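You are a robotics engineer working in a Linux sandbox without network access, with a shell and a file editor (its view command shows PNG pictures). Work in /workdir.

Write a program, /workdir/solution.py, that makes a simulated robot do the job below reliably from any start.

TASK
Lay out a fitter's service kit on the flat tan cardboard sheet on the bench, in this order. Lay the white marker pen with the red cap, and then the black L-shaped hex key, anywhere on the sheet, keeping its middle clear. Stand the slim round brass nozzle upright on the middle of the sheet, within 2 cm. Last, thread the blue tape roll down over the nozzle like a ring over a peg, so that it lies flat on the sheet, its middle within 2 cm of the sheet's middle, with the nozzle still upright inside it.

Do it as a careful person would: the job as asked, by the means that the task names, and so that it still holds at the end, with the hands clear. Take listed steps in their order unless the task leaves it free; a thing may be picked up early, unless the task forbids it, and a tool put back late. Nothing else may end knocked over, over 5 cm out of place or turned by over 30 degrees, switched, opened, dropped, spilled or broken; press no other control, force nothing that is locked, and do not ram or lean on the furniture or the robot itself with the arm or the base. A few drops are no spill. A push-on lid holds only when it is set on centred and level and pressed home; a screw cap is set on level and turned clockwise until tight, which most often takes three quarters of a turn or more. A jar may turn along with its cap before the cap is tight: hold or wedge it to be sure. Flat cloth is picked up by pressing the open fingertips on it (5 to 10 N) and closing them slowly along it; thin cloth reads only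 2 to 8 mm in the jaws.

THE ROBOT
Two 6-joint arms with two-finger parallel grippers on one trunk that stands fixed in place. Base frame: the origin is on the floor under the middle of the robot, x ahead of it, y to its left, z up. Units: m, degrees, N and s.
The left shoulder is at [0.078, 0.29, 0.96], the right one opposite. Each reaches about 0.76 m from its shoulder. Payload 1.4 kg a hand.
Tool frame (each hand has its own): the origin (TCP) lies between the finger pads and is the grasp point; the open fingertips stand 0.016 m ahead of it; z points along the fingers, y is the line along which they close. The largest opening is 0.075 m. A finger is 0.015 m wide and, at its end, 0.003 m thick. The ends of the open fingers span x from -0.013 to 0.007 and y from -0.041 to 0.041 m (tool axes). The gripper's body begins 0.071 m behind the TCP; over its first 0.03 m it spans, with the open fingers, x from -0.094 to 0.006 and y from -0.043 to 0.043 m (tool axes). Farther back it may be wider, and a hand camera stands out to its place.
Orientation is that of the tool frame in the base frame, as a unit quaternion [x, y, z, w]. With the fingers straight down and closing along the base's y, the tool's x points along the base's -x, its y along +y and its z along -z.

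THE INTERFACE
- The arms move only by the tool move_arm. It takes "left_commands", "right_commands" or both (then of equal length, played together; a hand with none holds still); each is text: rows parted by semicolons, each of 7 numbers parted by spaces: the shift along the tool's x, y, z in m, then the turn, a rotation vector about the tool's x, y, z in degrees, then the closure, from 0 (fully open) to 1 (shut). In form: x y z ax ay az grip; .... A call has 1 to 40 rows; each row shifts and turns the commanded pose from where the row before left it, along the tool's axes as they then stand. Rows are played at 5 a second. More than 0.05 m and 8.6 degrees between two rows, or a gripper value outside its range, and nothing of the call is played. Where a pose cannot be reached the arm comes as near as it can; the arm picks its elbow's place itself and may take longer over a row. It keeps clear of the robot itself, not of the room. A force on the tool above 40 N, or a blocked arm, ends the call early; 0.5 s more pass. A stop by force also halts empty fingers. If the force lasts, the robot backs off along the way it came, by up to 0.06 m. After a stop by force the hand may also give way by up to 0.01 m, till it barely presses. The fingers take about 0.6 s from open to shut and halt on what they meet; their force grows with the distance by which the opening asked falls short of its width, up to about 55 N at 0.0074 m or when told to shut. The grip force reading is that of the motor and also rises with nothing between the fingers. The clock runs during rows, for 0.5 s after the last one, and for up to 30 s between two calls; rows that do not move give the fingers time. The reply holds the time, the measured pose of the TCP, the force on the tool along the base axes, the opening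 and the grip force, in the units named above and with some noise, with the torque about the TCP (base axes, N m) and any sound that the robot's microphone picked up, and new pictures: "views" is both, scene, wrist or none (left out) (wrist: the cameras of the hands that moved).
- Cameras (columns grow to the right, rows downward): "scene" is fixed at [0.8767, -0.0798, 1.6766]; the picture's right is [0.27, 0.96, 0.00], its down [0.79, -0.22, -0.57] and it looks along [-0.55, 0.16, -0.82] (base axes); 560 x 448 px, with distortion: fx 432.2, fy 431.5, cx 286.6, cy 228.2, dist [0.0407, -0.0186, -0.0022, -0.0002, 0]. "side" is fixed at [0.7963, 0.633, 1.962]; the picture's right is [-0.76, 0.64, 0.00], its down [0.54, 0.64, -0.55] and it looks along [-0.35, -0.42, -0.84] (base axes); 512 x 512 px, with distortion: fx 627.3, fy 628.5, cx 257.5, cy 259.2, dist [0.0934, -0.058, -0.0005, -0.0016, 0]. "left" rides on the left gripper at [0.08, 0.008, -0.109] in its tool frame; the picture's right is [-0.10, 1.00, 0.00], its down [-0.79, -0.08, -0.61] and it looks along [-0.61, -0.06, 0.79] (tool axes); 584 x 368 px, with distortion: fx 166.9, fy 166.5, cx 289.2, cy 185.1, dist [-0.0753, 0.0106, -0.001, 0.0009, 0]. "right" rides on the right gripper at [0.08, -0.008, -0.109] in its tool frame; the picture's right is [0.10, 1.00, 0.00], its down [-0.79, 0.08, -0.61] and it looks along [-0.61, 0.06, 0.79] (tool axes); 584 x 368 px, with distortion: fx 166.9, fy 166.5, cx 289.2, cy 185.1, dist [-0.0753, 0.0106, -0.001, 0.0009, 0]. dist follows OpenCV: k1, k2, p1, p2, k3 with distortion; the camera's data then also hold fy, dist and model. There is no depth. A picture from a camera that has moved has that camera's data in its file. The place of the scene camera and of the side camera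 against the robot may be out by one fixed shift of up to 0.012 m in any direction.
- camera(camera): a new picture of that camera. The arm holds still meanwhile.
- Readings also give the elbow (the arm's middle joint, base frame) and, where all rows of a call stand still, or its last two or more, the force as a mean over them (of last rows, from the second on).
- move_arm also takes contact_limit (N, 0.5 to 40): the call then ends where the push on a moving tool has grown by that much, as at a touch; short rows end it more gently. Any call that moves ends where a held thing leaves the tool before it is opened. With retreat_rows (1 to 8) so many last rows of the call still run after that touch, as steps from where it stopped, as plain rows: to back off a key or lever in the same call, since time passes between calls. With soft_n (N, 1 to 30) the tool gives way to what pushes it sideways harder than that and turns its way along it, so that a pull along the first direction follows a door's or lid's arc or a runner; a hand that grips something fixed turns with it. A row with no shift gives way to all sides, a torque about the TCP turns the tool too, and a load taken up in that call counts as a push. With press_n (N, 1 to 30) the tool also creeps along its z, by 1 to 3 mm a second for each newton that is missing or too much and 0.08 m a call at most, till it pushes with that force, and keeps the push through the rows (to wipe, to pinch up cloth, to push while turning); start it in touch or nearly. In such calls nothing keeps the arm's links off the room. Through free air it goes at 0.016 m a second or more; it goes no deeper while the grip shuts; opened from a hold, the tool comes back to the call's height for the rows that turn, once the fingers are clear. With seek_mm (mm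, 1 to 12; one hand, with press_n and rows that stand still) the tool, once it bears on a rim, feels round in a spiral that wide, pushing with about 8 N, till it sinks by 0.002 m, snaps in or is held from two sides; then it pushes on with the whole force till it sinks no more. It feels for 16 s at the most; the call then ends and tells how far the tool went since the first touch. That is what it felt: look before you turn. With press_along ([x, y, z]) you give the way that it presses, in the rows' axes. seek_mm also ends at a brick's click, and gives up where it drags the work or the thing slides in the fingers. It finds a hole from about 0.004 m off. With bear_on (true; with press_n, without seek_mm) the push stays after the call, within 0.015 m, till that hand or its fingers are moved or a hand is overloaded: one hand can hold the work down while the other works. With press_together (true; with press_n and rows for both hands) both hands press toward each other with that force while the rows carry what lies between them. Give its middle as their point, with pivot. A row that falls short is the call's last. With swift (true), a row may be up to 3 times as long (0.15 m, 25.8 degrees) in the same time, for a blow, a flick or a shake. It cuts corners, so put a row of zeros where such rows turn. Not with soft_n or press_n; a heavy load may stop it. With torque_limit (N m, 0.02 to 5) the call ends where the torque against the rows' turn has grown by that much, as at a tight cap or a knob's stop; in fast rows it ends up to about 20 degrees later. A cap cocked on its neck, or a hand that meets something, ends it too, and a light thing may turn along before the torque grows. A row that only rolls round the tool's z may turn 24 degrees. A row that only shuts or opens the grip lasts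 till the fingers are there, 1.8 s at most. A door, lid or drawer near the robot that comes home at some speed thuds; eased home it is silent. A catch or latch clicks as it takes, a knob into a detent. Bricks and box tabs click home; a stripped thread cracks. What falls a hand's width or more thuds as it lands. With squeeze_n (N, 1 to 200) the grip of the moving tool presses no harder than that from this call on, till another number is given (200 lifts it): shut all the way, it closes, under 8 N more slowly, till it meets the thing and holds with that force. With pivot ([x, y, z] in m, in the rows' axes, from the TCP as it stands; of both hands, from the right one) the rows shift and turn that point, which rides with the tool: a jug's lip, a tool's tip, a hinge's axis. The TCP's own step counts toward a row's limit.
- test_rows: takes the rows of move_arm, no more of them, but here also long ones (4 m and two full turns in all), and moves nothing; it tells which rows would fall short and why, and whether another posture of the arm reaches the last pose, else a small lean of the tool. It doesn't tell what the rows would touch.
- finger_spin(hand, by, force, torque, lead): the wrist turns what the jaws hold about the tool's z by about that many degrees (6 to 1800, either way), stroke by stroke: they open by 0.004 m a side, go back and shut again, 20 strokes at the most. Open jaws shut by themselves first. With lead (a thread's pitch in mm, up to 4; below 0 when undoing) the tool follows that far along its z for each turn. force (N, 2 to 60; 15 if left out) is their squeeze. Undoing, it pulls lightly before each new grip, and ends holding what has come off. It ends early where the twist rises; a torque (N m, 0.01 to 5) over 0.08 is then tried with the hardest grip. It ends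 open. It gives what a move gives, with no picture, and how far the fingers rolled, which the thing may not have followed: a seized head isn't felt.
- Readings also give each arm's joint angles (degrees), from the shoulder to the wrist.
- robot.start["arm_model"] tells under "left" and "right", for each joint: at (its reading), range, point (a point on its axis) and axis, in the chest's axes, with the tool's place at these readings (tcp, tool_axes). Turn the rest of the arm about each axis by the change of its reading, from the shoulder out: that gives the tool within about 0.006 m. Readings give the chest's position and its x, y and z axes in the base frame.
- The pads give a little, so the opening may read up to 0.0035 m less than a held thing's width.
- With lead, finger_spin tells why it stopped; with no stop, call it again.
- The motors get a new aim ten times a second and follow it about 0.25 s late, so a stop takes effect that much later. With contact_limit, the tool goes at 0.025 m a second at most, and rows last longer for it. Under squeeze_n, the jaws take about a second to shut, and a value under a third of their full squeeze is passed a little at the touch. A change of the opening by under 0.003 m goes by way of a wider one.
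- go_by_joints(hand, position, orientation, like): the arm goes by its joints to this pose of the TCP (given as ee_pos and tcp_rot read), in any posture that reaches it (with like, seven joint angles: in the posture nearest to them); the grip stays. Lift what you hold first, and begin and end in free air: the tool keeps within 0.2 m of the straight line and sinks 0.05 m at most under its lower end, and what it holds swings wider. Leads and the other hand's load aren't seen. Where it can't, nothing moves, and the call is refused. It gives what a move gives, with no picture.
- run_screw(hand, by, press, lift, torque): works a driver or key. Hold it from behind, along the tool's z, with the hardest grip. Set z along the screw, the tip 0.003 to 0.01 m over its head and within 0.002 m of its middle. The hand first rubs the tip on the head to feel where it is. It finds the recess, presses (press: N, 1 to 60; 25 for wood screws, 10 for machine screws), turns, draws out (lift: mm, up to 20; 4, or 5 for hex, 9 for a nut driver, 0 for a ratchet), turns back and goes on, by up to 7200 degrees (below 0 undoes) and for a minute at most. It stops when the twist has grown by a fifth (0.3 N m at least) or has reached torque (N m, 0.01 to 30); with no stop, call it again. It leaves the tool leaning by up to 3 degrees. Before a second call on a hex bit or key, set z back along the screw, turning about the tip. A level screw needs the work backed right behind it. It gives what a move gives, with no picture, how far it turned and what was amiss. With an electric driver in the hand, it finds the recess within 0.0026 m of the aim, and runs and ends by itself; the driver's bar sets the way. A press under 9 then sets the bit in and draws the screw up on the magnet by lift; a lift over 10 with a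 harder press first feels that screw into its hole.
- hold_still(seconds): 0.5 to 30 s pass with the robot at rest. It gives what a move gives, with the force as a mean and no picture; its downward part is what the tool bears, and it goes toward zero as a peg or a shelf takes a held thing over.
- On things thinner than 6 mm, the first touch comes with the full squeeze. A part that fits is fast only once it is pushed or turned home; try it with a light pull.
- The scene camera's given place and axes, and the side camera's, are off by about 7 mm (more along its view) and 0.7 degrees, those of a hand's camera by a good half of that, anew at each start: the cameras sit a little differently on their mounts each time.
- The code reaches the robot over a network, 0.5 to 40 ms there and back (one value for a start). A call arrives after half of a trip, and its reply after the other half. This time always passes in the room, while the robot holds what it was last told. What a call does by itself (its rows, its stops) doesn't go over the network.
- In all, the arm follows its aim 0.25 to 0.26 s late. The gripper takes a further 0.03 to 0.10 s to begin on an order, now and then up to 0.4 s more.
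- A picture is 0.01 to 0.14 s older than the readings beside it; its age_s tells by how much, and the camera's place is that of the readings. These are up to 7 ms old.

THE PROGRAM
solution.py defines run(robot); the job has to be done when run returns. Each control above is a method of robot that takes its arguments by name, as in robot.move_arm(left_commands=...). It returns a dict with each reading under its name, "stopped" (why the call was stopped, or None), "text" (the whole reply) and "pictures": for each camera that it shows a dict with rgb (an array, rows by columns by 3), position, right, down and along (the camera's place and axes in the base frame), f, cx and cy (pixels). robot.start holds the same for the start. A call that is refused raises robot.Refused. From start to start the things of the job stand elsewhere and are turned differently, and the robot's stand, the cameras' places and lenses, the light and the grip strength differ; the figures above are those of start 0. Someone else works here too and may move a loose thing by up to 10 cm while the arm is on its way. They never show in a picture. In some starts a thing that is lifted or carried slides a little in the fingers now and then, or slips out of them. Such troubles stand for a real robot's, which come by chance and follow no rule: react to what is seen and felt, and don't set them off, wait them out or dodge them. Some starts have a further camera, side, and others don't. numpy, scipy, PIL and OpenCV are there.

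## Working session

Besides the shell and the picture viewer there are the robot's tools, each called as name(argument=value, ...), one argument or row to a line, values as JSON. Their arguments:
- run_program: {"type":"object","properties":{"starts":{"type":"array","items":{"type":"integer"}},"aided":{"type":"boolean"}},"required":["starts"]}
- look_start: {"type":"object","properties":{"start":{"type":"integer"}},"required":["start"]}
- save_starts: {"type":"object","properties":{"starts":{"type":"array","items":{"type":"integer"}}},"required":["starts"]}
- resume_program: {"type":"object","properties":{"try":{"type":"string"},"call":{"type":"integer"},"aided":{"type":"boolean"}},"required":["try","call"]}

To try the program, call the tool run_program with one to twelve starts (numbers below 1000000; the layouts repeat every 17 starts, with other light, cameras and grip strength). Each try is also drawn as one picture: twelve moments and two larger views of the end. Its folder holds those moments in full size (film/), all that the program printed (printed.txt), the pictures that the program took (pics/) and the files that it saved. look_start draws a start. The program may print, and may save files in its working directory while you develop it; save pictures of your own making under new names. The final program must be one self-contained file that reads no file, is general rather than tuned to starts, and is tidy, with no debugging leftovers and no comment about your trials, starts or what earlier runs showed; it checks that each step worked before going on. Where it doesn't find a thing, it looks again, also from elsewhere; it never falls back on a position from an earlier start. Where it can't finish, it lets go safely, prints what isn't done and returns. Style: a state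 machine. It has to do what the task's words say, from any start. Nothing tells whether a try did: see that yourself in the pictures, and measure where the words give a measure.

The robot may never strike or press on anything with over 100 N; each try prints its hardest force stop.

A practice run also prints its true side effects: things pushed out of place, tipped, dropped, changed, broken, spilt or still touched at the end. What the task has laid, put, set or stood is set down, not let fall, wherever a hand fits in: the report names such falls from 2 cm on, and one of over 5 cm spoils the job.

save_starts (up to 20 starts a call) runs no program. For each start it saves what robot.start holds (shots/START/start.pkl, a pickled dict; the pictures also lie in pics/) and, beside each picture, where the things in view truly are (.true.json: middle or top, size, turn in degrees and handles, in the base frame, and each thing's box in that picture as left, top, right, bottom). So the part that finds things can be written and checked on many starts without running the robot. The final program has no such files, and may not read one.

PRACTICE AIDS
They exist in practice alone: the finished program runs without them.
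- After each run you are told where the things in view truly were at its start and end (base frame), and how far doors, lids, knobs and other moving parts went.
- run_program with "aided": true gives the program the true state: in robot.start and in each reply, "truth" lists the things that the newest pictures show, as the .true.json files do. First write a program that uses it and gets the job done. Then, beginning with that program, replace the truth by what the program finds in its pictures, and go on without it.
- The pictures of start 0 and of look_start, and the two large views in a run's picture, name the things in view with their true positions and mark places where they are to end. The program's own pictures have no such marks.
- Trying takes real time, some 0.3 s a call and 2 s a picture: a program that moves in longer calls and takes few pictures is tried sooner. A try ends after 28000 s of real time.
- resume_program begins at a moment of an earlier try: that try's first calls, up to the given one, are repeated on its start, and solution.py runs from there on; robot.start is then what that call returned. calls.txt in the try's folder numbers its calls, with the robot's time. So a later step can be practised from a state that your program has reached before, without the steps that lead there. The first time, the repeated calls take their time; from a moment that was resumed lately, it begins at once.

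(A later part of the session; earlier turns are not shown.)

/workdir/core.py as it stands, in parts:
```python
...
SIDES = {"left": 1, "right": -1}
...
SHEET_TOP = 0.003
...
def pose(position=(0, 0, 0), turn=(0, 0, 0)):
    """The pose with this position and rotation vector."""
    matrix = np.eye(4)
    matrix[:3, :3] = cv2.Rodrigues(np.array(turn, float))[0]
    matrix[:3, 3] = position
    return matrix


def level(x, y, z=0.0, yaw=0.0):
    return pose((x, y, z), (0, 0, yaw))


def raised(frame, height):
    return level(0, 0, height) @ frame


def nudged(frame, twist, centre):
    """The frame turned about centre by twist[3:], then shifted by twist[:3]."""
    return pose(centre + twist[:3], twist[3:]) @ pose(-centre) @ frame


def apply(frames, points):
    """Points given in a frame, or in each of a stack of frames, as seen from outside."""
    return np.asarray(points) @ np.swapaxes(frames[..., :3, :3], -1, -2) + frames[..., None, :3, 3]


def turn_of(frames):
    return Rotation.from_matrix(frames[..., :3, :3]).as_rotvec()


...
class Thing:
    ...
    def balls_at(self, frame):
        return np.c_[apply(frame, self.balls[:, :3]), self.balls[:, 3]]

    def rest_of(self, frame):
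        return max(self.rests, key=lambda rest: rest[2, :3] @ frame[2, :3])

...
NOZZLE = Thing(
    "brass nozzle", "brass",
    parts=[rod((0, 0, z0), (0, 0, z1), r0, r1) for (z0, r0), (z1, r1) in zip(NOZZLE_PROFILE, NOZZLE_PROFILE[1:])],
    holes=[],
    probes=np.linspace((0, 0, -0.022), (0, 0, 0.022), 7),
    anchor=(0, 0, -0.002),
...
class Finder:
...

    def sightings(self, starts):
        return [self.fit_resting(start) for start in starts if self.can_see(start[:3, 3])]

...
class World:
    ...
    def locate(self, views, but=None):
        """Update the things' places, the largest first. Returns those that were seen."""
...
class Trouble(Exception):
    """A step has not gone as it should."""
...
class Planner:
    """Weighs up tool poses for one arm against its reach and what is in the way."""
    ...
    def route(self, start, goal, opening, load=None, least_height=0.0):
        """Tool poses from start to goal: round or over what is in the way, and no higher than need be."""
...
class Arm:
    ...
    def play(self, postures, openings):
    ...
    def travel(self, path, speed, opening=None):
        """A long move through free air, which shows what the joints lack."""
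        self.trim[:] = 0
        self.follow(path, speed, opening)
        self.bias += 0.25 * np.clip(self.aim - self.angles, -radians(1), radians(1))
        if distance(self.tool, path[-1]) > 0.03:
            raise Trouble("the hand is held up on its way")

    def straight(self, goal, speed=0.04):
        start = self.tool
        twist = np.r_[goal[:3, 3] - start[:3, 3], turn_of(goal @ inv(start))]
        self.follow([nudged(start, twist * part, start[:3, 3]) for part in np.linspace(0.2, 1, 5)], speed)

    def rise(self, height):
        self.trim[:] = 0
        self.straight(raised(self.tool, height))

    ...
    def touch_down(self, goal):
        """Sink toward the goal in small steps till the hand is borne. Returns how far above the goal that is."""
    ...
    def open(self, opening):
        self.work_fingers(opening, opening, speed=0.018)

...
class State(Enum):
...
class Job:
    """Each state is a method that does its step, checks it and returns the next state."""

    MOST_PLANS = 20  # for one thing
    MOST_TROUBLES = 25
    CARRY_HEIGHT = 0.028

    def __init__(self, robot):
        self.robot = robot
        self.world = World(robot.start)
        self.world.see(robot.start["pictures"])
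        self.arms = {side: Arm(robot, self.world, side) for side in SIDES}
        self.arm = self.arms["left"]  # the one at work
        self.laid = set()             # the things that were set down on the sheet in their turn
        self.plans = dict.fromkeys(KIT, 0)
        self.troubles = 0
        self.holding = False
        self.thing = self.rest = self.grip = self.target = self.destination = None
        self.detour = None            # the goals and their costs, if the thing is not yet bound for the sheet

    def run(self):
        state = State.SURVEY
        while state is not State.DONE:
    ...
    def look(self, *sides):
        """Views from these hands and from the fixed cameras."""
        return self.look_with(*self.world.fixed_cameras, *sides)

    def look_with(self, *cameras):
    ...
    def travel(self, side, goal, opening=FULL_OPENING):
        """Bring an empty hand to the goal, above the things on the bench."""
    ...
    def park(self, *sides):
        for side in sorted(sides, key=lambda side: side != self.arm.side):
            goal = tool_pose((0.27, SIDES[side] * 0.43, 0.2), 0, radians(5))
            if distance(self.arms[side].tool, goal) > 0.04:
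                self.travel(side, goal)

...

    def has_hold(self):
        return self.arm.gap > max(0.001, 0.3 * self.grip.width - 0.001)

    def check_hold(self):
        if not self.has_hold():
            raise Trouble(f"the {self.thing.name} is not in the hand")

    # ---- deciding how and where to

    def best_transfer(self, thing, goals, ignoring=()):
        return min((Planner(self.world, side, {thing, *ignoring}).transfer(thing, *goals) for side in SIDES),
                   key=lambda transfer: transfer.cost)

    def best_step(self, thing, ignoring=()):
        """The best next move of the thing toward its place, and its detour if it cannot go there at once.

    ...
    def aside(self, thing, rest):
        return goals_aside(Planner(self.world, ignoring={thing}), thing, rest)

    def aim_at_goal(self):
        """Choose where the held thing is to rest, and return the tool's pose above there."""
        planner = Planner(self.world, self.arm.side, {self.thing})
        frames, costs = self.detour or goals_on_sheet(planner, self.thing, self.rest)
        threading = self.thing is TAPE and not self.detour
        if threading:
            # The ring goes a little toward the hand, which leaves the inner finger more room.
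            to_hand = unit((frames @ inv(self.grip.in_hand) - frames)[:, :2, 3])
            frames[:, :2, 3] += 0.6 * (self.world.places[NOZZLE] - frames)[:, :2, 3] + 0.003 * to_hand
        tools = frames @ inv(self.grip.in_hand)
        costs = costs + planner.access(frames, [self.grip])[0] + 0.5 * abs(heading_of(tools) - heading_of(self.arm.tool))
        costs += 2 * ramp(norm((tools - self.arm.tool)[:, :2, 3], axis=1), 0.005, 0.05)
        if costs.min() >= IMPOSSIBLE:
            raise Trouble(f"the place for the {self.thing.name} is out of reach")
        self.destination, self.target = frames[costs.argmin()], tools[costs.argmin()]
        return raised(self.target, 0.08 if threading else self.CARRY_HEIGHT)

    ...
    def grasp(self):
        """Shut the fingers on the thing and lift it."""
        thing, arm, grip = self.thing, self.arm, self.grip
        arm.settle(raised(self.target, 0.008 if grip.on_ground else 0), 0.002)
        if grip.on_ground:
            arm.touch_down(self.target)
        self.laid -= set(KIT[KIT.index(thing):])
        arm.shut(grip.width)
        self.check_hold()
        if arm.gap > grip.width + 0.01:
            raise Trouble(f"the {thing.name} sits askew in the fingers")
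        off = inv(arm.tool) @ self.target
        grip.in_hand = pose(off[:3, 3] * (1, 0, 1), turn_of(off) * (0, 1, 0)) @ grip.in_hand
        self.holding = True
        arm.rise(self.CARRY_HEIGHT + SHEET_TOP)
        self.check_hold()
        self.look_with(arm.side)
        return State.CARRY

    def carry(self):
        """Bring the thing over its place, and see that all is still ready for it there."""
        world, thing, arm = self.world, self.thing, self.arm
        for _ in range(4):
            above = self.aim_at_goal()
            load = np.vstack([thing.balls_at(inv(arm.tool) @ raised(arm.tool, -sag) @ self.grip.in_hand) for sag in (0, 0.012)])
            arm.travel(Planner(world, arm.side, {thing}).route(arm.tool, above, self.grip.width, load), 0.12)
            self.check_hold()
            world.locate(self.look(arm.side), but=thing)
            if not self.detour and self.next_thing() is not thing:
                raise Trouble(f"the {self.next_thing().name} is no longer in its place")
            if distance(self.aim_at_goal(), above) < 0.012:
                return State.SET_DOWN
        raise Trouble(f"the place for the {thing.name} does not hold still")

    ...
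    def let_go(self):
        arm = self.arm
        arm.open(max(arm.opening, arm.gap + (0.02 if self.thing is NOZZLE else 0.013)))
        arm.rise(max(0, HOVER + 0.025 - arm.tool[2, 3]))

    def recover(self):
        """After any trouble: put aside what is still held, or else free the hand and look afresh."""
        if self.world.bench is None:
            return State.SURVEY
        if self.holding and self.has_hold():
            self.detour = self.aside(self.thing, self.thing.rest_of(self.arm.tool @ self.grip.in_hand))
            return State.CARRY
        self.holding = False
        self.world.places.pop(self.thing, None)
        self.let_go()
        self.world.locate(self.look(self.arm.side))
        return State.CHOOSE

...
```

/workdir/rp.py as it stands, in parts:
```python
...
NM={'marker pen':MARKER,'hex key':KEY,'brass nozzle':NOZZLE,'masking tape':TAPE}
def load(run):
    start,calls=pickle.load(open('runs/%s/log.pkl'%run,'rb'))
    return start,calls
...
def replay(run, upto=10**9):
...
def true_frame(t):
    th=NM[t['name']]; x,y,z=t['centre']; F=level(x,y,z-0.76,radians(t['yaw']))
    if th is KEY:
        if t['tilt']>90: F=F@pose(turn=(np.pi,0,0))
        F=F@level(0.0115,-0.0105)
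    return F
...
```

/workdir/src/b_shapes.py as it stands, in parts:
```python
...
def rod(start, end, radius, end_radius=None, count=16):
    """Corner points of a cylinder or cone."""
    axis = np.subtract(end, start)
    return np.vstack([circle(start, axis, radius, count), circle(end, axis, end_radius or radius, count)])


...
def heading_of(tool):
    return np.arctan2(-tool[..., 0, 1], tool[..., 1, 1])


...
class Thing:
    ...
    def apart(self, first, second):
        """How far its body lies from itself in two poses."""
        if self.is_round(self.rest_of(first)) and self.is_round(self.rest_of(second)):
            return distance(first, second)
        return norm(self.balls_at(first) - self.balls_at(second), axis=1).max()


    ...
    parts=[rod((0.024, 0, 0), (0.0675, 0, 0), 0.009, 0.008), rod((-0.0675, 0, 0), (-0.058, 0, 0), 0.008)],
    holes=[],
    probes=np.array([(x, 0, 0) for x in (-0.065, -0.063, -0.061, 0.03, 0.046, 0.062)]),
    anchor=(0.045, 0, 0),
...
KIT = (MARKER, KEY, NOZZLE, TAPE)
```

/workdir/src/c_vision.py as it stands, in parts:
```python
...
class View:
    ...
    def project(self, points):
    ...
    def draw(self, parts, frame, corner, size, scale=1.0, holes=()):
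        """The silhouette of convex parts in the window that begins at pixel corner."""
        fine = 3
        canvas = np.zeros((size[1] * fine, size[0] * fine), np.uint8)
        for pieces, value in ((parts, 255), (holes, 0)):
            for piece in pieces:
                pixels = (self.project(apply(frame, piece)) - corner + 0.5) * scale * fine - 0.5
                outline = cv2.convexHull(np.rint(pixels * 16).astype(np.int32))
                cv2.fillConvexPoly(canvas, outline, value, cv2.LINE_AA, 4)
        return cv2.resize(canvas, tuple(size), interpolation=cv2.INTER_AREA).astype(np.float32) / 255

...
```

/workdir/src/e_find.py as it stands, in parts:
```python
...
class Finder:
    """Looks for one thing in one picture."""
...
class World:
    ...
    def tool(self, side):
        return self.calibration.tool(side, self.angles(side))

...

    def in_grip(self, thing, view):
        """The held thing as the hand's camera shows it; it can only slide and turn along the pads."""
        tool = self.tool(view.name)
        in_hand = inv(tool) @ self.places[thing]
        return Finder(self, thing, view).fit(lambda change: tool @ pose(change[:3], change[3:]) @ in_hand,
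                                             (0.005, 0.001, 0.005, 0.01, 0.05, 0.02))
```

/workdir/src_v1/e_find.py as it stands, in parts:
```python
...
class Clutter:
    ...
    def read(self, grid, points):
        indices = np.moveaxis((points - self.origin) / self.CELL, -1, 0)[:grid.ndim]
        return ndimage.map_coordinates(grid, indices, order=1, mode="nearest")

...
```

View /workdir/v/a.png

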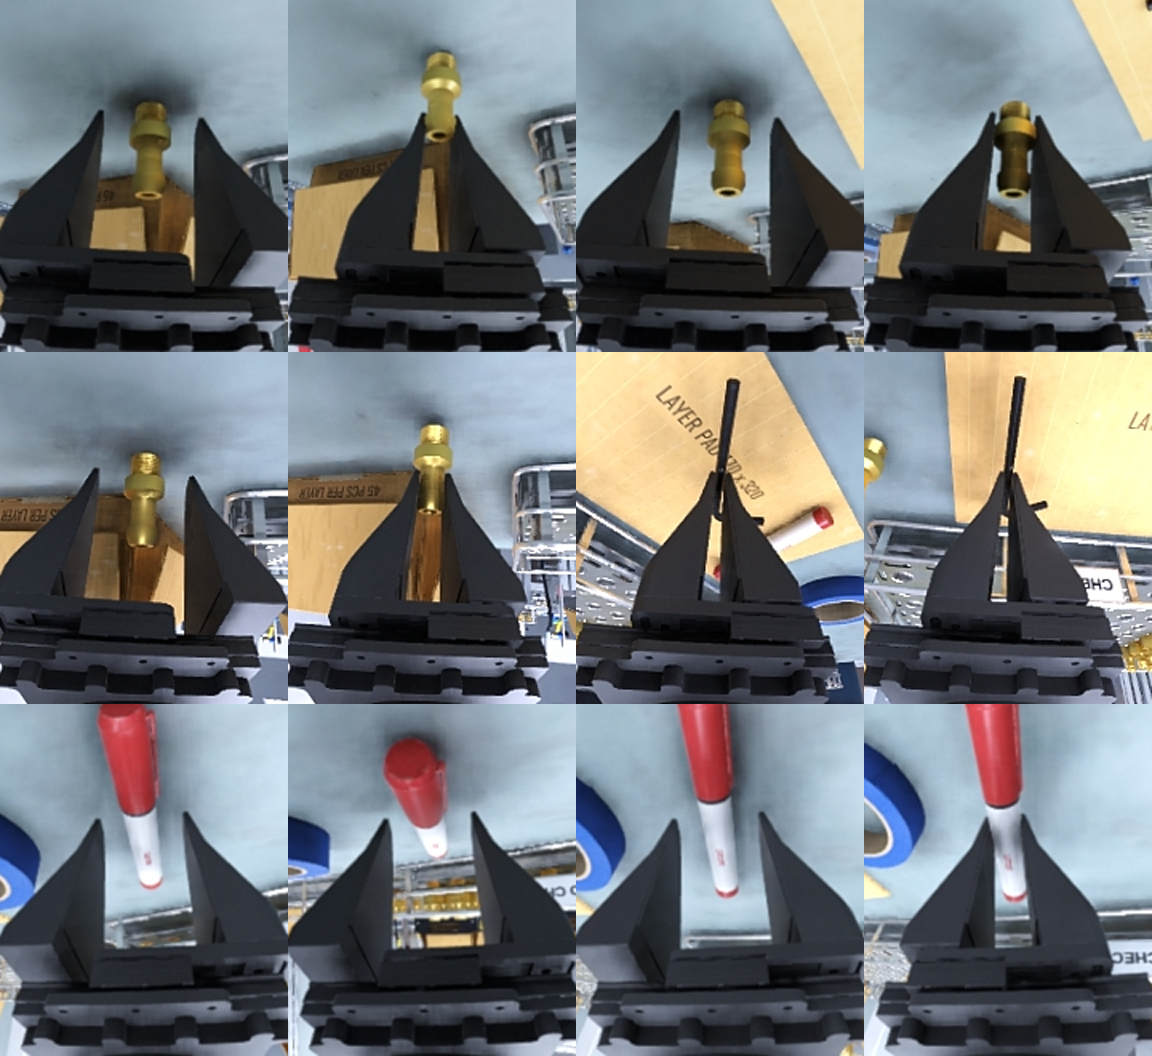

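```bash
cd /workdir && python - <<'E'
p='/workdir/src/c_vision.py'; s=open(p).read()
s=s.replace('''        for pieces, value in ((parts, 255), (holes, 0)):
            for piece in pieces:
                pixels = (self.project(apply(frame, piece)) - corner + 0.5) * scale * fine - 0.5
                outline = cv2.convexHull(np.rint(pixels * 16).astype(np.int32))
                cv2.fillConvexPoly(canvas, outline, value, cv2.LINE_AA, 4)
''','''        pieces = [(apply(frame, piece), value) for group, value in ((parts, 255), (holes, 0)) for piece in group]
        if holes:
            pieces.sort(key=lambda pair: -norm(pair[0].mean(0) - self.frame[:3, 3]))
        for piece, value in pieces:
            pixels = (self.project(piece) - corner + 0.5) * scale * fine - 0.5
            outline = cv2.convexHull(np.rint(pixels * 16).astype(np.int32))
            cv2.fillConvexPoly(canvas, outline, value, cv2.LINE_AA, 4)
''')
open(p,'w').write(s)
p='/workdir/src/b_shapes.py'; s=open(p).read()
s=s.replace('''    holes=[],
    probes=np.array([(x, 0, 0) for x in (-0.065, -0.063, -0.061, 0.03, 0.046, 0.062)]),''','''    holes=[rod((-0.058, 0, 0), (0.024, 0, 0), 0.008)],
    probes=np.array([(x, 0, 0.005) for x in (-0.065, -0.062, 0.03, 0.04, 0.051, 0.062)]),''')
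open(p,'w').write(s)
p='/workdir/src/e_find.py'; s=open(p).read()
i=s.index('    def in_grip(')
s=s[:i]+'''    def in_grip(self, thing, view):
        """The held thing's pose as the hand's camera shows it: it may have slid down between the pads."""
        finder, frame = Finder(self, thing, view), self.places[thing]
        axes = level(0, 0, 0, heading_of(self.tool(view.name)))[:3, :3]

        def fit(start):
            return finder.fit(lambda change: nudged(start, np.r_[axes @ change[:3], axes @ change[3:]], start[:3, 3]),
                              (0.0005, 0.001, 0.01, 0.01, 0.01, 0.01))

        return [fit(raised(frame, -drop)) for drop in (0, 0.01, 0.02, 0.03)]
'''
open(p,'w').write(s)
E
./build.sh; cat > t_hand.py <<'E'
import sys,glob,os,time
from rp import *
TH={t.name:t for t in KIT}
for pat in sys.argv[1:]:
  for d in sorted(glob.glob('runs/'+pat)):
    run=os.path.basename(d); held=pickle.load(open(d+'/held.pkl','rb'))
    for i,st,views,w,truth in replay(run):
        if not st.startswith(('grasp','carry')) or i+1 not in held: continue
        th=TH[st.split(':')[1]]; v=views[-1]; tool=w.tool(v.name); w.places={th:tool@held[i+1]}; F=w.places[th]
        t0=time.time(); fits=w.in_grip(th,v); dt=time.time()-t0
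        ax=level(0,0,0,heading_of(tool))[:3,:3]
        T=true_frame(truth[[k for k in NM if NM[k] is th][0]])
        f=lambda G:'%s %s'%(((G-F)[:3,3]@ax*1000).round().astype(int),np.degrees(turn_of(G@inv(F))@ax).round().astype(int))
        b=max(fits,key=lambda s:s.likeness)
        print(run,i,st[:9],'true',((T-F)[:3,3]@ax*1000).round().astype(int),'| first %.2f v%.2f'%(fits[0].likeness,fits[0].visible),f(fits[0].frame),'| best %.2f'%b.likeness,f(b.frame) if th.apart(b.frame,fits[0].frame)>0.002 else '','%.1fs'%dt)
E
export OMP_NUM_THREADS=1 OPENBLAS_NUM_THREADS=1; python t_hand.py '009*' '010*'
```

```text
009_start10 31 grasp:mar true [ 0 -7  0] | first 0.98 v0.96 [ 0 -1  0] [ 0 -2 -1] | best 0.98  0.1s
009_start10 35 carry:mar true [3 0 5] | first 0.98 v0.96 [ 0 -1  1] [ 0 -2 -1] | best 0.98  0.1s
009_start10 68 grasp:hex true [-1  3 -1] | first 1.00 v0.50 [0 0 2] [0 0 0] | best 1.00  0.1s
009_start10 91 grasp:hex true [0 2 0] | first 1.00 v0.70 [0 0 1] [0 0 0] | best 1.00  0.1s
009_start10 114 grasp:hex true [0 2 0] | first 1.00 v0.60 [0 0 1] [0 0 0] | best 1.00  0.1s
009_start10 118 carry:hex true [3 0 2] | first 0.93 v0.55 [0 0 1] [0 0 0] | best 0.95  0.1s
009_start10 145 grasp:bra true [  2  -1 -21] | first 0.99 v0.94 [  0   1 -22] [-1  0  0] | best 0.99  0.2s
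009_start10 149 carry:bra true [  2   2 -23] | first 0.98 v0.93 [  0   1 -24] [-1  0  0] | best 0.98  0.2s
009_start10 153 carry:bra true [  0   2 -24] | first 0.98 v0.93 [  0   1 -24] [-1  0  0] | best 0.99  0.2s
009_start10 182 grasp:hex true [ 3 -3 -1] | first 0.97 v0.60 [0 0 1] [0 0 0] | best 0.97  0.1s
009_start10 186 carry:hex true [ 3  1 -8] | first 0.92 v0.45 [ 0 -1  3] [ 0 -1  0] | best 0.94 [  1   0 -12] [0 1 0] 0.1s
009_start10 214 grasp:bra true [ 4  0 -1] | first 0.98 v0.93 [1 1 0] [0 0 0] | best 0.98  0.2s
009_start10 218 carry:bra true [4 1 1] | first 0.96 v0.92 [ 1  1 -1] [-1  0  0] | best 0.96  0.2s
009_start10 244 grasp:tap true [-3  2 -1] | first 0.91 v0.88 [-1 -2 -1] [0 0 0] | best 0.91  0.1s
009_start10 248 carry:tap true [-2  3  2] | first 0.99 v0.88 [-1 -1 -3] [-1 -1  0] | best 0.99  0.1s
009_start12 31 grasp:mar true [-8  4 -1] | first 0.98 v0.99 [-2  0  3] [0 1 0] | best 0.99 [-2  0  5] [0 0 0] 0.1s
009_start12 35 carry:mar true [-5  4  1] | first 0.99 v0.99 [0 0 2] [0 1 0] | best 0.99  0.1s
009_start12 67 grasp:hex true [ 0 -5  0] | first 0.98 v0.50 [1 0 2] [ 0  0 -1] | best 0.98  0.1s
009_start12 71 carry:hex true [ 1 -2  1] | first 0.97 v0.50 [ 1 -1  4] [ 0  0 -1] | best 0.97  0.1s
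009_start12 97 grasp:bra true [ 2 -4  0] | first 0.93 v0.94 [ 1  1 -1] [0 0 0] | best 0.93  0.2s
009_start12 101 carry:bra true [ 1  1 -1] | first 0.88 v0.95 [ 1  0 -2] [0 0 0] | best 0.88  0.2s
009_start12 128 grasp:tap true [-9  0  0] | first 0.99 v0.81 [-2 -2  0] [-1 -1  0] | best 0.99  0.1s
009_start12 132 carry:tap true [-10  -1   4] | first 0.99 v0.81 [-1 -2  0] [0 0 0] | best 0.99  0.1s
010_start14 33 grasp:mar true [ 2 -2  0] | first 0.98 v0.94 [ 1  0 -2] [0 0 0] | best 0.98  0.1s
010_start14 37 carry:mar true [ 5 -1 -2] | first 0.97 v0.94 [ 2  0 -2] [0 0 0] | best 0.97  0.1s
010_start14 70 grasp:hex true [ 1  0 -1] | first 0.99 v0.65 [1 0 1] [0 0 0] | best 0.99  0.1s
010_start14 74 carry:hex true [ 1 -2  1] | first 0.99 v0.65 [1 0 0] [0 0 0] | best 0.99  0.1s
010_start14 99 grasp:bra true [ 1 -2  0] | first 0.95 v0.93 [ 1  1 -1] [0 0 0] | best 0.95  0.2s
010_start14 103 carry:bra true [ 1 -3  0] | first 0.89 v0.86 [ 0  3 -1] [-1  0  0] | best 0.89  0.2s
010_start14 129 grasp:tap true [-2  1  0] | first 0.99 v0.81 [-1 -1 -2] [-1  0  0] | best 1.00  0.1s
010_start14 133 carry:tap true [-3  2  0] | first 0.99 v0.81 [-1 -1 -2] [0 0 0] | best 1.00  0.1s
010_start23 42 grasp:mar true [1 3 0] | first 0.99 v0.97 [0 0 2] [ 0  1 -1] | best 0.99  0.1s
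010_start23 46 carry:mar true [ 1  4 -1] | first 0.98 v0.96 [2 1 2] [0 1 0] | best 0.98  0.1s
010_start23 80 grasp:hex true [-2  1 -1] | first 0.99 v0.60 [1 0 0] [0 0 0] | best 0.99  0.1s
010_start23 84 carry:hex true [-1 -1  1] | first 0.99 v0.60 [0 0 0] [0 0 0] | best 0.99  0.1s
010_start23 111 grasp:bra true [ -3   0 -26] | first 0.94 v0.94 [  0   0 -24] [0 0 0] | best 0.99 [  0   0 -30] [0 0 0] 0.2s
010_start23 115 carry:bra true [ -4   2 -28] | first 0.98 v0.94 [  0   0 -26] [0 0 0] | best 0.99 [  0   0 -29] [0 0 0] 0.2s
010_start23 127 carry:bra true [ -3   2 -28] | first 0.95 v0.94 [  0   1 -25] [0 0 0] | best 1.00 [  0   1 -30] [0 0 0] 0.2s
010_start23 150 grasp:bra true [ 0  1 -1] | first 0.85 v0.90 [1 2 0] [-1  0  0] | best 0.85  0.2s
010_start23 154 carry:bra true [-1  1  0] | first 0.83 v0.82 [ 0  3 -2] [-1  0  0] | best 0.83  0.2s
010_start23 181 grasp:tap true [-6  1  1] | first 0.99 v0.88 [-1  1 -1] [1 0 0] | best 0.99  0.1s
010_start23 185 carry:tap true [-4  3  1] | first 0.91 v0.88 [ 0  1 -1] [1 1 0] | best 0.99  0.1s
010_start24 32 grasp:mar true [-1  1 -1] | first 0.99 v1.00 [-1  0  0] [0 1 0] | best 0.99  0.1s
010_start24 36 carry:mar true [ 2  3 -3] | first 0.99 v1.00 [0 0 0] [0 0 0] | best 0.99  0.1s
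010_start24 68 grasp:hex true [-3 -4  0] | first 0.99 v0.65 [ 0  0 -1] [0 0 0] | best 0.99  0.1s
010_start24 72 carry:hex true [ 0 -1  2] | first 0.99 v0.60 [ 0  0 -1] [0 0 0] | best 0.99  0.1s
010_start24 101 grasp:bra true [9 0 0] | first 0.86 v0.96 [ 2  0 -3] [0 0 0] | best 0.86  0.2s
010_start24 105 carry:bra true [ 9  0 -2] | first 0.70 v0.96 [ 2  0 -4] [0 0 0] | best 0.71 [ 2  0 -9] [0 0 0] 0.2s
010_start24 130 grasp:tap true [-1  1  0] | first 0.99 v0.81 [ 0  1 -1] [0 0 0] | best 1.00  0.1s
010_start24 134 carry:tap true [0 3 1] | first 0.99 v0.81 [ 1  0 -1] [0 0 0] | best 0.99  0.1s
010_start26 35 grasp:mar true [-3  3 -1] | first 0.98 v1.00 [-1  0  0] [0 2 0] | best 0.99 [-2  0  2] [0 0 0] 0.1s
010_start26 39 carry:mar true [-6  3 -2] | first 0.99 v1.00 [ 0  0 -2] [0 1 0] | best 0.99  0.1s
010_start26 73 grasp:hex true [ 2  2 -1] | first 0.98 v0.60 [1 0 0] [0 0 0] | best 0.98  0.1s
010_start26 77 carry:hex true [ 1 -1 -1] | first 0.98 v0.60 [1 0 1] [0 0 0] | best 0.98  0.1s
010_start26 104 grasp:bra true [ 3 -1 -1] | first 0.80 v0.95 [ 1  0 -1] [0 0 0] | best 0.80  0.2s
010_start26 108 carry:bra true [ 2 -1 -2] | first 0.38 v0.96 [ 1  0 -4] [0 0 0] | best 0.38  0.2s
010_start26 133 grasp:tap true [-2  0  0] | first 0.99 v0.81 [ 1 -1 -1] [0 0 0] | best 0.99  0.1s
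010_start26 137 carry:tap true [-2 -2 -1] | first 0.99 v0.81 [ 1 -1 -1] [0 0 0] | best 0.99  0.1s
010_start32 33 grasp:mar true [ 0 -3 -2] | first 0.99 v0.94 [ 1  0 -2] [0 0 0] | best 0.99  0.1s
010_start32 37 carry:mar true [ 2 -1 -1] | first 0.98 v0.94 [ 1  0 -1] [ 0 -1  0] | best 0.98  0.1s
010_start32 69 grasp:hex true [-2 -2 -1] | first 0.99 v0.60 [ 1  0 -1] [0 0 0] | best 0.99  0.1s
010_start32 73 carry:hex true [-1 -3 -1] | first 0.99 v0.55 [ 1  0 -1] [0 0 0] | best 0.99  0.1s
010_start32 101 grasp:bra true [ 8 -3 -1] | first 0.92 v0.94 [ 1  0 -1] [0 0 0] | best 0.92  0.2s
010_start32 105 carry:bra true [ 7 -2 -2] | first 0.83 v0.94 [ 1 -1 -1] [0 0 0] | best 0.83  0.2s
010_start32 130 grasp:tap true [-5 -2  0] | first 1.00 v0.88 [-1  0  1] [0 0 0] | best 1.00  0.1s
010_start32 134 carry:tap true [-4 -2  2] | first 1.00 v0.88 [0 0 1] [0 0 0] | best 1.00  0.1s
010_start33 56 grasp:mar true [-3  6 -1] | first 0.98 v0.99 [-2  2  4] [0 2 0] | best 0.99 [-2  2  6] [0 0 0] 0.1s
010_start33 60 carry:mar true [-2  4  2] | first 0.99 v0.99 [0 1 3] [0 1 0] | best 0.99 [0 1 4] [0 0 0] 0.1s
010_start33 96 grasp:hex true [-3 -1  0] | first 0.99 v0.60 [0 0 1] [0 0 0] | best 0.99  0.1s
010_start33 100 carry:hex true [ 1 -3  1] | first 0.99 v0.60 [1 0 1] [0 0 0] | best 0.99  0.1s
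010_start33 126 grasp:bra true [ 5  0 -1] | first 0.89 v0.94 [ 1  0 -4] [0 0 0] | best 0.89  0.2s
010_start33 130 carry:bra true [ 7 -3 -3] | first 0.81 v0.94 [ 1 -1 -4] [0 0 0] | best 0.81  0.2s
010_start33 158 grasp:tap true [-4  0 -4] | first 1.00 v0.88 [-1  0 -2] [ 1 -1  0] | best 1.00  0.1s
010_start33 162 carry:tap true [-5  0 -1] | first 1.00 v0.88 [ 0  0 -2] [ 1 -1  0] | best 1.00  0.1s
```

```bash
cd /workdir && cat t_dbg.py; export OMP_NUM_THREADS=1; grep -n "bra" runs/010_start26/log.txt | cut -c1-150; python t_dbg.py 010_start26:108:bra 010_start26:121:bra 010_start26:137:bra
```

```text
# usage: run:index:thing ... ; shows per view the fit from the truth and the best other fit
from rp import *
rows=[]
for a in sys.argv[1:]:
    run,idx,nm,*only=a.split(':'); idx=int(idx); key=[k for k in NM if nm in k][0]; th=NM[key]; views=[]
    for i,st,vs,w,tr in replay(run,idx):
        if st.startswith('survey'):
            views+=vs
            if vs[0].name not in SIDES: w.map_out(views)
    if st.startswith('survey'): vs=views[3:]
    for k in NM: w.places[NM[k]]=true_frame(tr[k])
    F=w.places[th]; ims=[]
    for v in vs:
        if only and v.name not in only: continue
        f=Finder(w,th,v)
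        fit=lambda s: f.fit(lambda c: nudged(s,np.r_[c[:2],0,0,0,c[2]],s[:3,3]),(0.02,0.02,0.4))
        r=[fit(F)]; o=[x for x in map(fit,f.guesses()) if th.apart(x.frame,F)>0.012 and x.likeness>0.75]
        if o: r.append(max(o,key=lambda x:x.weight))
        v.hand=~f.valid
        for j,x in enumerate(r):
            im=overlay(th,v,x.frame,160); cv2.putText(im,'%s %.2f %.2f'%('TX'[j]+' '+v.name[:3],x.likeness,x.visible),(2,172),0,0.42,(0,255,0)); ims.append(im)
    rows+=ims
while len(rows)%10 and len(rows)>10: rows.append(rows[0]*0)
cv2.imwrite('v/a.png',np.vstack([np.hstack(rows[i:i+10]) for i in range(0,len(rows),10)])[...,::-1])
1:#16 26s cpu3.4 survey  l sheet(475 -9 3 y-14 t0)tap(445 245 13 y-12 t0) mar(513 414 9 y122 t0) bra(593 -323 25 y0 t0) hex(477 -357 3 y96 t0) -> CHOO
16:#92 107s cpu0.3 plan bra r target(588 -321 25 h-16 t30 r0) open 0.050 -> APPROACH
17:#97 112s cpu0.8 approach bra r at(594 -325 25 y-16 t0) TRUE(595 -325 25 y-139 t0) -> DESCEND
18:#100 116s cpu0.1 descend bra r at(591 -324 25 y-16 t0) TRUE(595 -325 25 y-139 t0) -> GRASP
19:#105 121s cpu0.1 grasp bra r tool(581 -323 50 h-16 t29 r-0) off[-4. -0. 25.] gap 21.5 held(588 -324 50 y-16 t1) TRUE(590 -326 49 y-139 t1) INH[-2. 
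20:#109 125s cpu0.5 carry bra r tool(465 -8 52 h-14 t29 r-1) off[-5. -1. 24.] gap 21.5 held(471 -10 52 y-14 t1) TRUE(473 -11 50 y-137 t2) INH[-1. -1. 
21:#116 132s cpu0.1 set_down bra r tool(470 -5 28 h-14 t30 r-0) off[0. 1. 0.] gap 21.5 held(477 -7 28 y-14 t0) -> RELEASE
22:#121 137s cpu0.8 release bra r at(481 -7 28 y-1 t0) sheet(476 -8 3 y-14 t0) TRUE(479 -8 28 y-137 t0) -> CHOOSE
30:#156 179s cpu1.1 inspect  l sheet(475 -9 3 y-14 t0)tap(474 -6 16 y76 t0) mar(499 101 12 y151 t0) bra(479 -9 28 y16 t0) hex(450 -117 6 y151 t0) -> D
```

View /workdir/v/a.png

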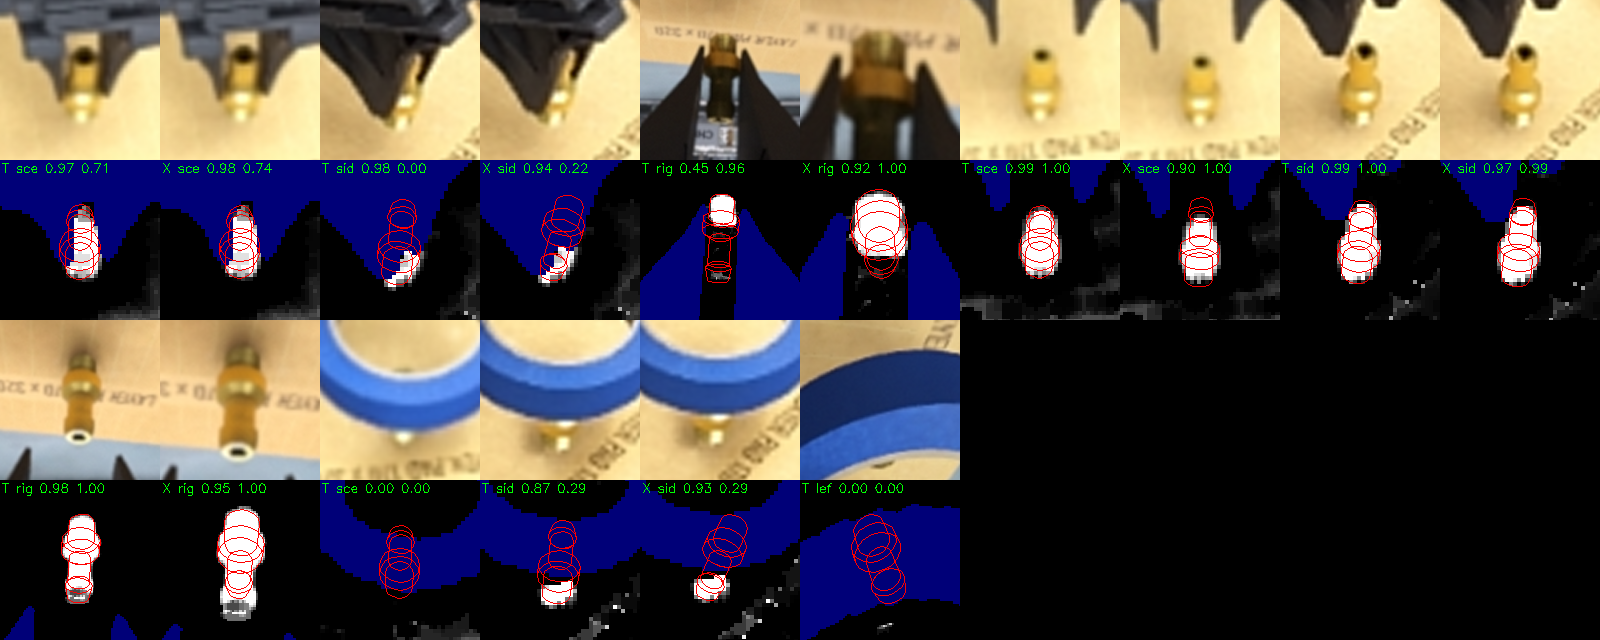

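```bash
cd /workdir && python - <<'E'
p='/workdir/src/e_find.py'; s=open(p).read()
i=s.index('    def in_grip(')
s=s[:i]+'''    def slide(self, thing, view):
        """How far the held thing has slid down between the fingers, as the hand's camera shows it."""
        finder, frame = Finder(self, thing, view), self.places[thing]
        best = max((finder.fit_hanging(raised(frame, -drop)) for drop in (0, 0.01, 0.02, 0.03)),
                   key=lambda fit: fit.likeness)
        drop = frame[2, 3] - best.frame[2, 3]
        return drop if best.likeness > 0.85 and drop > 0.006 else 0.0
'''
s=s.replace('''    def sightings(self, starts):''','''    def fit_hanging(self, start):
        """Fit the height of the thing, which is held about in this pose."""
        return self.fit(lambda shift: pose(shift) @ start, (0.0007, 0.0007, 0.01))

    def sightings(self, starts):''')
open(p,'w').write(s)
p='/workdir/src/h_job.py'; s=open(p).read()
s=s.replace("CARRY_HEIGHT = 0.028","CARRY_HEIGHT, THREADING_HEIGHT = 0.042, 0.08")
s=s.replace("0.08 if threading","self.THREADING_HEIGHT if threading")
s=s.replace('''    # ---- deciding how''','''    def follow_slide(self, view):
        """Allow for how far the thing has slid down in the fingers, and return that."""
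        drop = self.world.slide(self.thing, view)
        self.grip.in_hand = inv(self.arm.tool) @ raised(self.world.places[self.thing], -drop)
        return drop

    # ---- deciding how''')
s=s.replace('''        """Shut the fingers on the thing and lift it."""''','''        """Shut the fingers on the thing and lift it. If it then hangs by the fingertips, put it back."""''')
s=s.replace('''        self.holding = True
        arm.rise(self.CARRY_HEIGHT + SHEET_TOP)
        self.check_hold()
        self.look_with(arm.side)
        return State.CARRY
''','''        self.holding = True
        taken_from = self.world.places[thing]
        arm.rise(self.CARRY_HEIGHT + SHEET_TOP)
        self.check_hold()
        if self.follow_slide(*self.look_with(arm.side)) > 0.015:
            self.detour = taken_from[None], np.zeros(1)
            return State.SET_DOWN
        return State.CARRY
''')
s=s.replace('''            world.locate(self.look(arm.side), but=thing)
''','''            views = self.look(arm.side)
            self.follow_slide(views[-1])
            world.locate(views, but=thing)
''')
s=s.replace('''        if self.holding and self.has_hold():
            self.detour = self.aside(self.thing, self.thing.rest_of(self.arm.tool @ self.grip.in_hand))
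            return State.CARRY
        self.holding = False
        self.world.places.pop(self.thing, None)
        self.let_go()
''','''        if self.holding and self.has_hold() and not self.detour:
            self.detour = self.aside(self.thing, self.thing.rest_of(self.arm.tool @ self.grip.in_hand))
            return State.CARRY
        self.world.places.pop(self.thing, None)
        self.put_down_here()
        self.let_go()
''')
s=s.replace('''    def recover(self):''','''    def put_down_here(self):
        held, self.holding = self.holding and self.has_hold(), False
        if held:
            balls = self.thing.balls_at(self.arm.tool @ self.grip.in_hand)
            self.arm.touch_down(raised(self.arm.tool, -(balls[:, 2] - balls[:, 3]).min()))

    def recover(self):''')
s=s.replace('''        arm = self.arm
        if self.holding:
            with suppress(Trouble):
                balls = self.thing.balls_at(arm.tool @ self.grip.in_hand)
                arm.touch_down(raised(arm.tool, -(balls[:, 2] - balls[:, 3]).min()))
        with suppress(Trouble):
            self.let_go()
        with suppress(Trouble):
            self.park(*SIDES)
''','''        for step in (self.put_down_here, self.let_go, lambda: self.park(*SIDES)):
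            with suppress(Trouble):
                step()
''')
open(p,'w').write(s)
E
cat > hooks.py <<'E'

_done = set()
def _drop(job, part, tilt=0.0):
    """Carry part of the way, then let the thing fall."""
    arm = job.arm; above = job.aim_at_goal()
    path = Planner(job.world, arm.side, {job.thing}).route(arm.tool, above, job.grip.width, job.thing.balls_at(job.grip.in_hand))
    path = path[:max(2, int(len(path) * part))]
    arm.travel(path, 0.12)
    if tilt: arm.straight(nudged(arm.tool, np.r_[0, 0, 0, tilt], arm.tool[:3, 3]))
    arm.play([arm.aim] * 2, [0.06, 0.06]); arm.rise(0.02); arm.play([arm.aim] * 2, [0, 0])
    raise Trouble('TEST drop')
def _HOOK(job, name, r):
    rng = np.random.default_rng(int(abs(job.robot.start['left_ee_pos'][0]) * 1e4) + len(_done))
    if name == 'grasp' and r is State.CARRY and job.thing not in _done and job.thing in _DROPS:
        _done.add(job.thing); a = rng.uniform(0, 2 * np.pi)
        _drop(job, rng.uniform(0.1, 1.1), tuple(0.42 * np.array([np.cos(a), np.sin(a), 0])) if job.thing is NOZZLE else 0)
E
cat > build.sh <<'E'
#!/bin/bash
cd /workdir; cat src/[a-y]_*.py > core.py
if [ "$1" = final ]; then cp core.py solution.py; elif [ "$1" = dev ]; then cat core.py src/z_dev.py > solution.py
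  if [ -n "$2" ]; then cat hooks.py >> solution.py; echo -e "$2" >> solution.py; fi
fi
E
./build.sh dev '_DROPS = (NOZZLE,)'; python -c "import solution"
```

```text
(no output)
```

run_program(
  starts=[17,18,19,20],
  aided=true,
)

```text
start 17: the program ran to its end; ended at 198 s after 175 calls; force stops 0; side effects: none; picture: runs/011_start17/film.png
truly, at the start (base frame, m): marker pen middle [0.51, 0.437, 0.769], turned 44.0 degrees; corrugated layer pad middle [0.474, -0.006, 0.761], turned -166.0 degrees; hex key middle [0.379, -0.35, 0.762], turned 108.0 degrees; brass nozzle middle [0.391, -0.266, 0.785], turned -83.0 degrees; masking tape middle [0.397, 0.258, 0.772], turned -6.0 degrees; brass fitting middle [0.66, 0.485, 0.807], turned 90.0 degrees; brass fitting middle [0.659, 0.448, 0.807], turned 161.0 degrees; brass fitting middle [0.659, 0.411, 0.807], turned 40.0 degrees; brass fitting middle [0.66, 0.375, 0.807], turned 164.0 degrees
truly, at the end (base frame, m): marker pen middle [0.448, 0.104, 0.772], turned 29.0 degrees; corrugated layer pad middle [0.474, -0.006, 0.761], turned -166.0 degrees; hex key middle [0.508, -0.126, 0.765], turned 178.0 degrees; brass nozzle middle [0.472, -0.008, 0.788], turned -69.0 degrees; masking tape middle [0.469, -0.003, 0.775], turned -8.0 degrees; bench carton front flap middle [0.604, -0.475, 0.84], turned to 258.0 degrees (shut 0.0, open 240.0); brass fitting middle [0.659, 0.448, 0.807], turned 161.0 degrees; brass fitting middle [0.659, 0.411, 0.807], turned 40.0 degrees; brass fitting middle [0.66, 0.485, 0.807], turned 90.0 degrees; brass fitting middle [0.66, 0.375, 0.807], turned 164.0 degrees; brass fitting middle [0.659, 0.338, 0.807], turned 160.0 degrees; brass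 fitting middle [0.66, 0.301, 0.807], turned 157.0 degrees; brass fitting middle [0.659, 0.264, 0.807], turned -80.0 degrees; brass fitting middle [0.696, 0.448, 0.807], turned 156.0 degrees; brass fitting middle [0.696, 0.411, 0.807], turned 42.0 degrees
truly, parts that move: bench carton front flap turns from 0 (shut) to 240 (open) degrees: 258 at the start, 258 to 258 on the way, 258 at the end; bench carton left flap turns from 0 (shut) to 240 (open) degrees: 255 at the start, 255 to 255 on the way, 255 at the end; bench carton right flap turns from 0 (shut) to 240 (open) degrees: 255 at the start, 255 to 255 on the way, 255 at the end
GRASP: TEST drop
The kit is laid out.

start 18: the program ran to its end; ended at 205 s after 174 calls; force stops 0; side effects: none; picture: runs/011_start18/film.png
truly, at the start (base frame, m): marker pen middle [0.388, 0.386, 0.769], turned 12.0 degrees; corrugated layer pad middle [0.42, 0.0, 0.761], turned 0.0 degrees; hex key middle [0.46, -0.319, 0.762], turned 19.0 degrees; brass nozzle middle [0.478, -0.229, 0.785], turned -24.0 degrees; masking tape middle [0.367, 0.243, 0.772], turned 82.0 degrees; brass fitting middle [0.609, 0.136, 0.807], turned -139.0 degrees; brass fitting middle [0.61, 0.172, 0.807], turned -26.0 degrees; brass fitting middle [0.61, 0.278, 0.807], turned 157.0 degrees; brass fitting middle [0.646, 0.173, 0.807], turned -150.0 degrees; brass fitting middle [0.647, 0.136, 0.807], turned 159.0 degrees; brass fitting middle [0.609, 0.314, 0.807], turned -80.0 degrees; brass fitting middle [0.646, 0.277, 0.807], turned 28.0 degrees; brass fitting middle [0.61, 0.351, 0.807], turned 157.0 degrees; brass fitting middle [0.683, 0.136, 0.807], turned -142.0 degrees; brass fitting middle [0.683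, 0.172, 0.807], turned 160.0 degrees; brass fitting middle [0.646, 0.314, 0.807], turned 85.0 degrees
truly, at the end (base frame, m): marker pen middle [0.42, -0.109, 0.772], turned 0.0 degrees; corrugated layer pad middle [0.42, 0.0, 0.761], turned 0.0 degrees; hex key middle [0.427, 0.096, 0.765], turned 149.0 degrees; brass nozzle middle [0.419, -0.001, 0.788], turned -27.0 degrees; masking tape middle [0.42, -0.007, 0.775], turned 90.0 degrees; bench carton front flap middle [0.554, -0.425, 0.84], turned to 258.0 degrees (shut 0.0, open 240.0); brass fitting middle [0.609, 0.461, 0.807], turned 40.0 degrees; brass fitting middle [0.61, 0.425, 0.807], turned 164.0 degrees; brass fitting middle [0.609, 0.388, 0.807], turned 160.0 degrees; brass fitting middle [0.609, 0.498, 0.807], turned 161.0 degrees; brass fitting middle [0.61, 0.351, 0.807], turned 157.0 degrees; brass fitting middle [0.61, 0.535, 0.807], turned 90.0 degrees; brass fitting middle [0.609, 0.314, 0.807], turned -80.0 degrees; brass fitting middle [0.61, 0.278, 0.807], turned 157.0 degrees; brass fitting middle [0.647, 0.424, 0.807], turned 20.0 degrees; brass fitting middle [0.646, 0.461, 0.807], turned 42.0 degrees
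truly, parts that move: bench carton front flap turns from 0 (shut) to 240 (open) degrees: 258 at the start, 258 to 258 on the way, 258 at the end; bench carton left flap turns from 0 (shut) to 240 (open) degrees: 255 at the start, 255 to 255 on the way, 255 at the end; bench carton right flap turns from 0 (shut) to 240 (open) degrees: 255 at the start, 255 to 255 on the way, 255 at the end
GRASP: TEST drop
The kit is laid out.

start 19: the program ran to its end; ended at 333 s after 282 calls; force stops 0; side effects: none; picture: runs/011_start19/film.png
truly, at the start (base frame, m): marker pen middle [0.472, 0.461, 0.769], turned 155.0 degrees; corrugated layer pad middle [0.498, 0.005, 0.761], turned -1.0 degrees; hex key middle [0.434, -0.407, 0.762], turned -152.0 degrees; brass nozzle middle [0.455, -0.232, 0.785], turned -44.0 degrees; masking tape middle [0.449, 0.333, 0.772], turned -179.0 degrees
truly, at the end (base frame, m): marker pen middle [0.506, 0.119, 0.772], turned 163.0 degrees; corrugated layer pad middle [0.507, 0.005, 0.761], turned -2.0 degrees; hex key middle [0.511, -0.119, 0.765], turned 177.0 degrees; brass nozzle middle [0.51, -0.005, 0.788], turned -57.0 degrees; masking tape middle [0.506, 0.005, 0.775], turned -122.0 degrees; bench carton front flap middle [0.654, -0.425, 0.84], turned to 258.0 degrees (shut 0.0, open 240.0)
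truly, parts that move: bench carton front flap turns from 0 (shut) to 240 (open) degrees: 258 at the start, 258 to 258 on the way, 258 at the end; bench carton left flap turns from 0 (shut) to 240 (open) degrees: 255 at the start, 255 to 255 on the way, 255 at the end; bench carton right flap turns from 0 (shut) to 240 (open) degrees: 255 at the start, 255 to 255 on the way, 255 at the end
GRASP: TEST drop
CARRY: the brass nozzle is no longer in its place
CARRY: the arm finds no way there
The kit is laid out.

start 20: the program ran to its end; ended at 210 s after 182 calls; force stops 0; side effects: none; picture: runs/011_start20/film.png
truly, at the start (base frame, m): marker pen middle [0.506, 0.283, 0.769], turned 1.0 degrees; corrugated layer pad middle [0.442, -0.105, 0.761], turned 169.0 degrees; hex key middle [0.439, -0.483, 0.762], turned -151.0 degrees; brass nozzle middle [0.378, -0.303, 0.785], turned 90.0 degrees; masking tape middle [0.485, 0.158, 0.772], turned -87.0 degrees; brass fitting middle [0.66, 0.072, 0.807], turned -26.0 degrees; brass fitting middle [0.659, 0.036, 0.807], turned -139.0 degrees; brass fitting middle [0.66, 0.178, 0.807], turned 157.0 degrees; brass fitting middle [0.659, 0.214, 0.807], turned -80.0 degrees; brass fitting middle [0.66, 0.251, 0.807], turned 157.0 degrees; brass fitting middle [0.696, 0.073, 0.807], turned -150.0 degrees; brass fitting middle [0.697, 0.036, 0.807], turned 159.0 degrees; brass fitting middle [0.696, 0.177, 0.807], turned 28.0 degrees; brass fitting middle [0.659, 0.288, 0.807], turned 160.0 degrees; brass fitting middle [0.696, 0.214, 0.807], turned 85.0 degrees; bench carton front flap middle [0.604, -0.525, 0.84], turned to 258.0 degrees (shut 0.0, open 240.0)
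truly, at the end (base frame, m): marker pen middle [0.466, 0.004, 0.772], turned -26.0 degrees; corrugated layer pad middle [0.445, -0.103, 0.761], turned 169.0 degrees; hex key middle [0.43, -0.226, 0.765], turned 169.0 degrees; brass nozzle middle [0.446, -0.106, 0.788], turned 65.0 degrees; masking tape middle [0.444, -0.1, 0.775], turned -83.0 degrees; bench carton front flap middle [0.604, -0.525, 0.84], turned to 258.0 degrees (shut 0.0, open 240.0); brass fitting middle [0.66, 0.435, 0.807], turned 90.0 degrees; brass fitting middle [0.659, 0.398, 0.807], turned 161.0 degrees; brass fitting middle [0.659, 0.361, 0.807], turned 40.0 degrees; brass fitting middle [0.66, 0.325, 0.807], turned 164.0 degrees; brass fitting middle [0.659, 0.288, 0.807], turned 160.0 degrees
truly, parts that move: bench carton front flap turns from 0 (shut) to 240 (open) degrees: 258 at the start, 258 to 258 on the way, 258 at the end; bench carton left flap turns from 0 (shut) to 240 (open) degrees: 255 at the start, 255 to 255 on the way, 255 at the end; bench carton right flap turns from 0 (shut) to 240 (open) degrees: 255 at the start, 255 to 255 on the way, 255 at the end
GRASP: TEST drop
The kit is laid out.
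```

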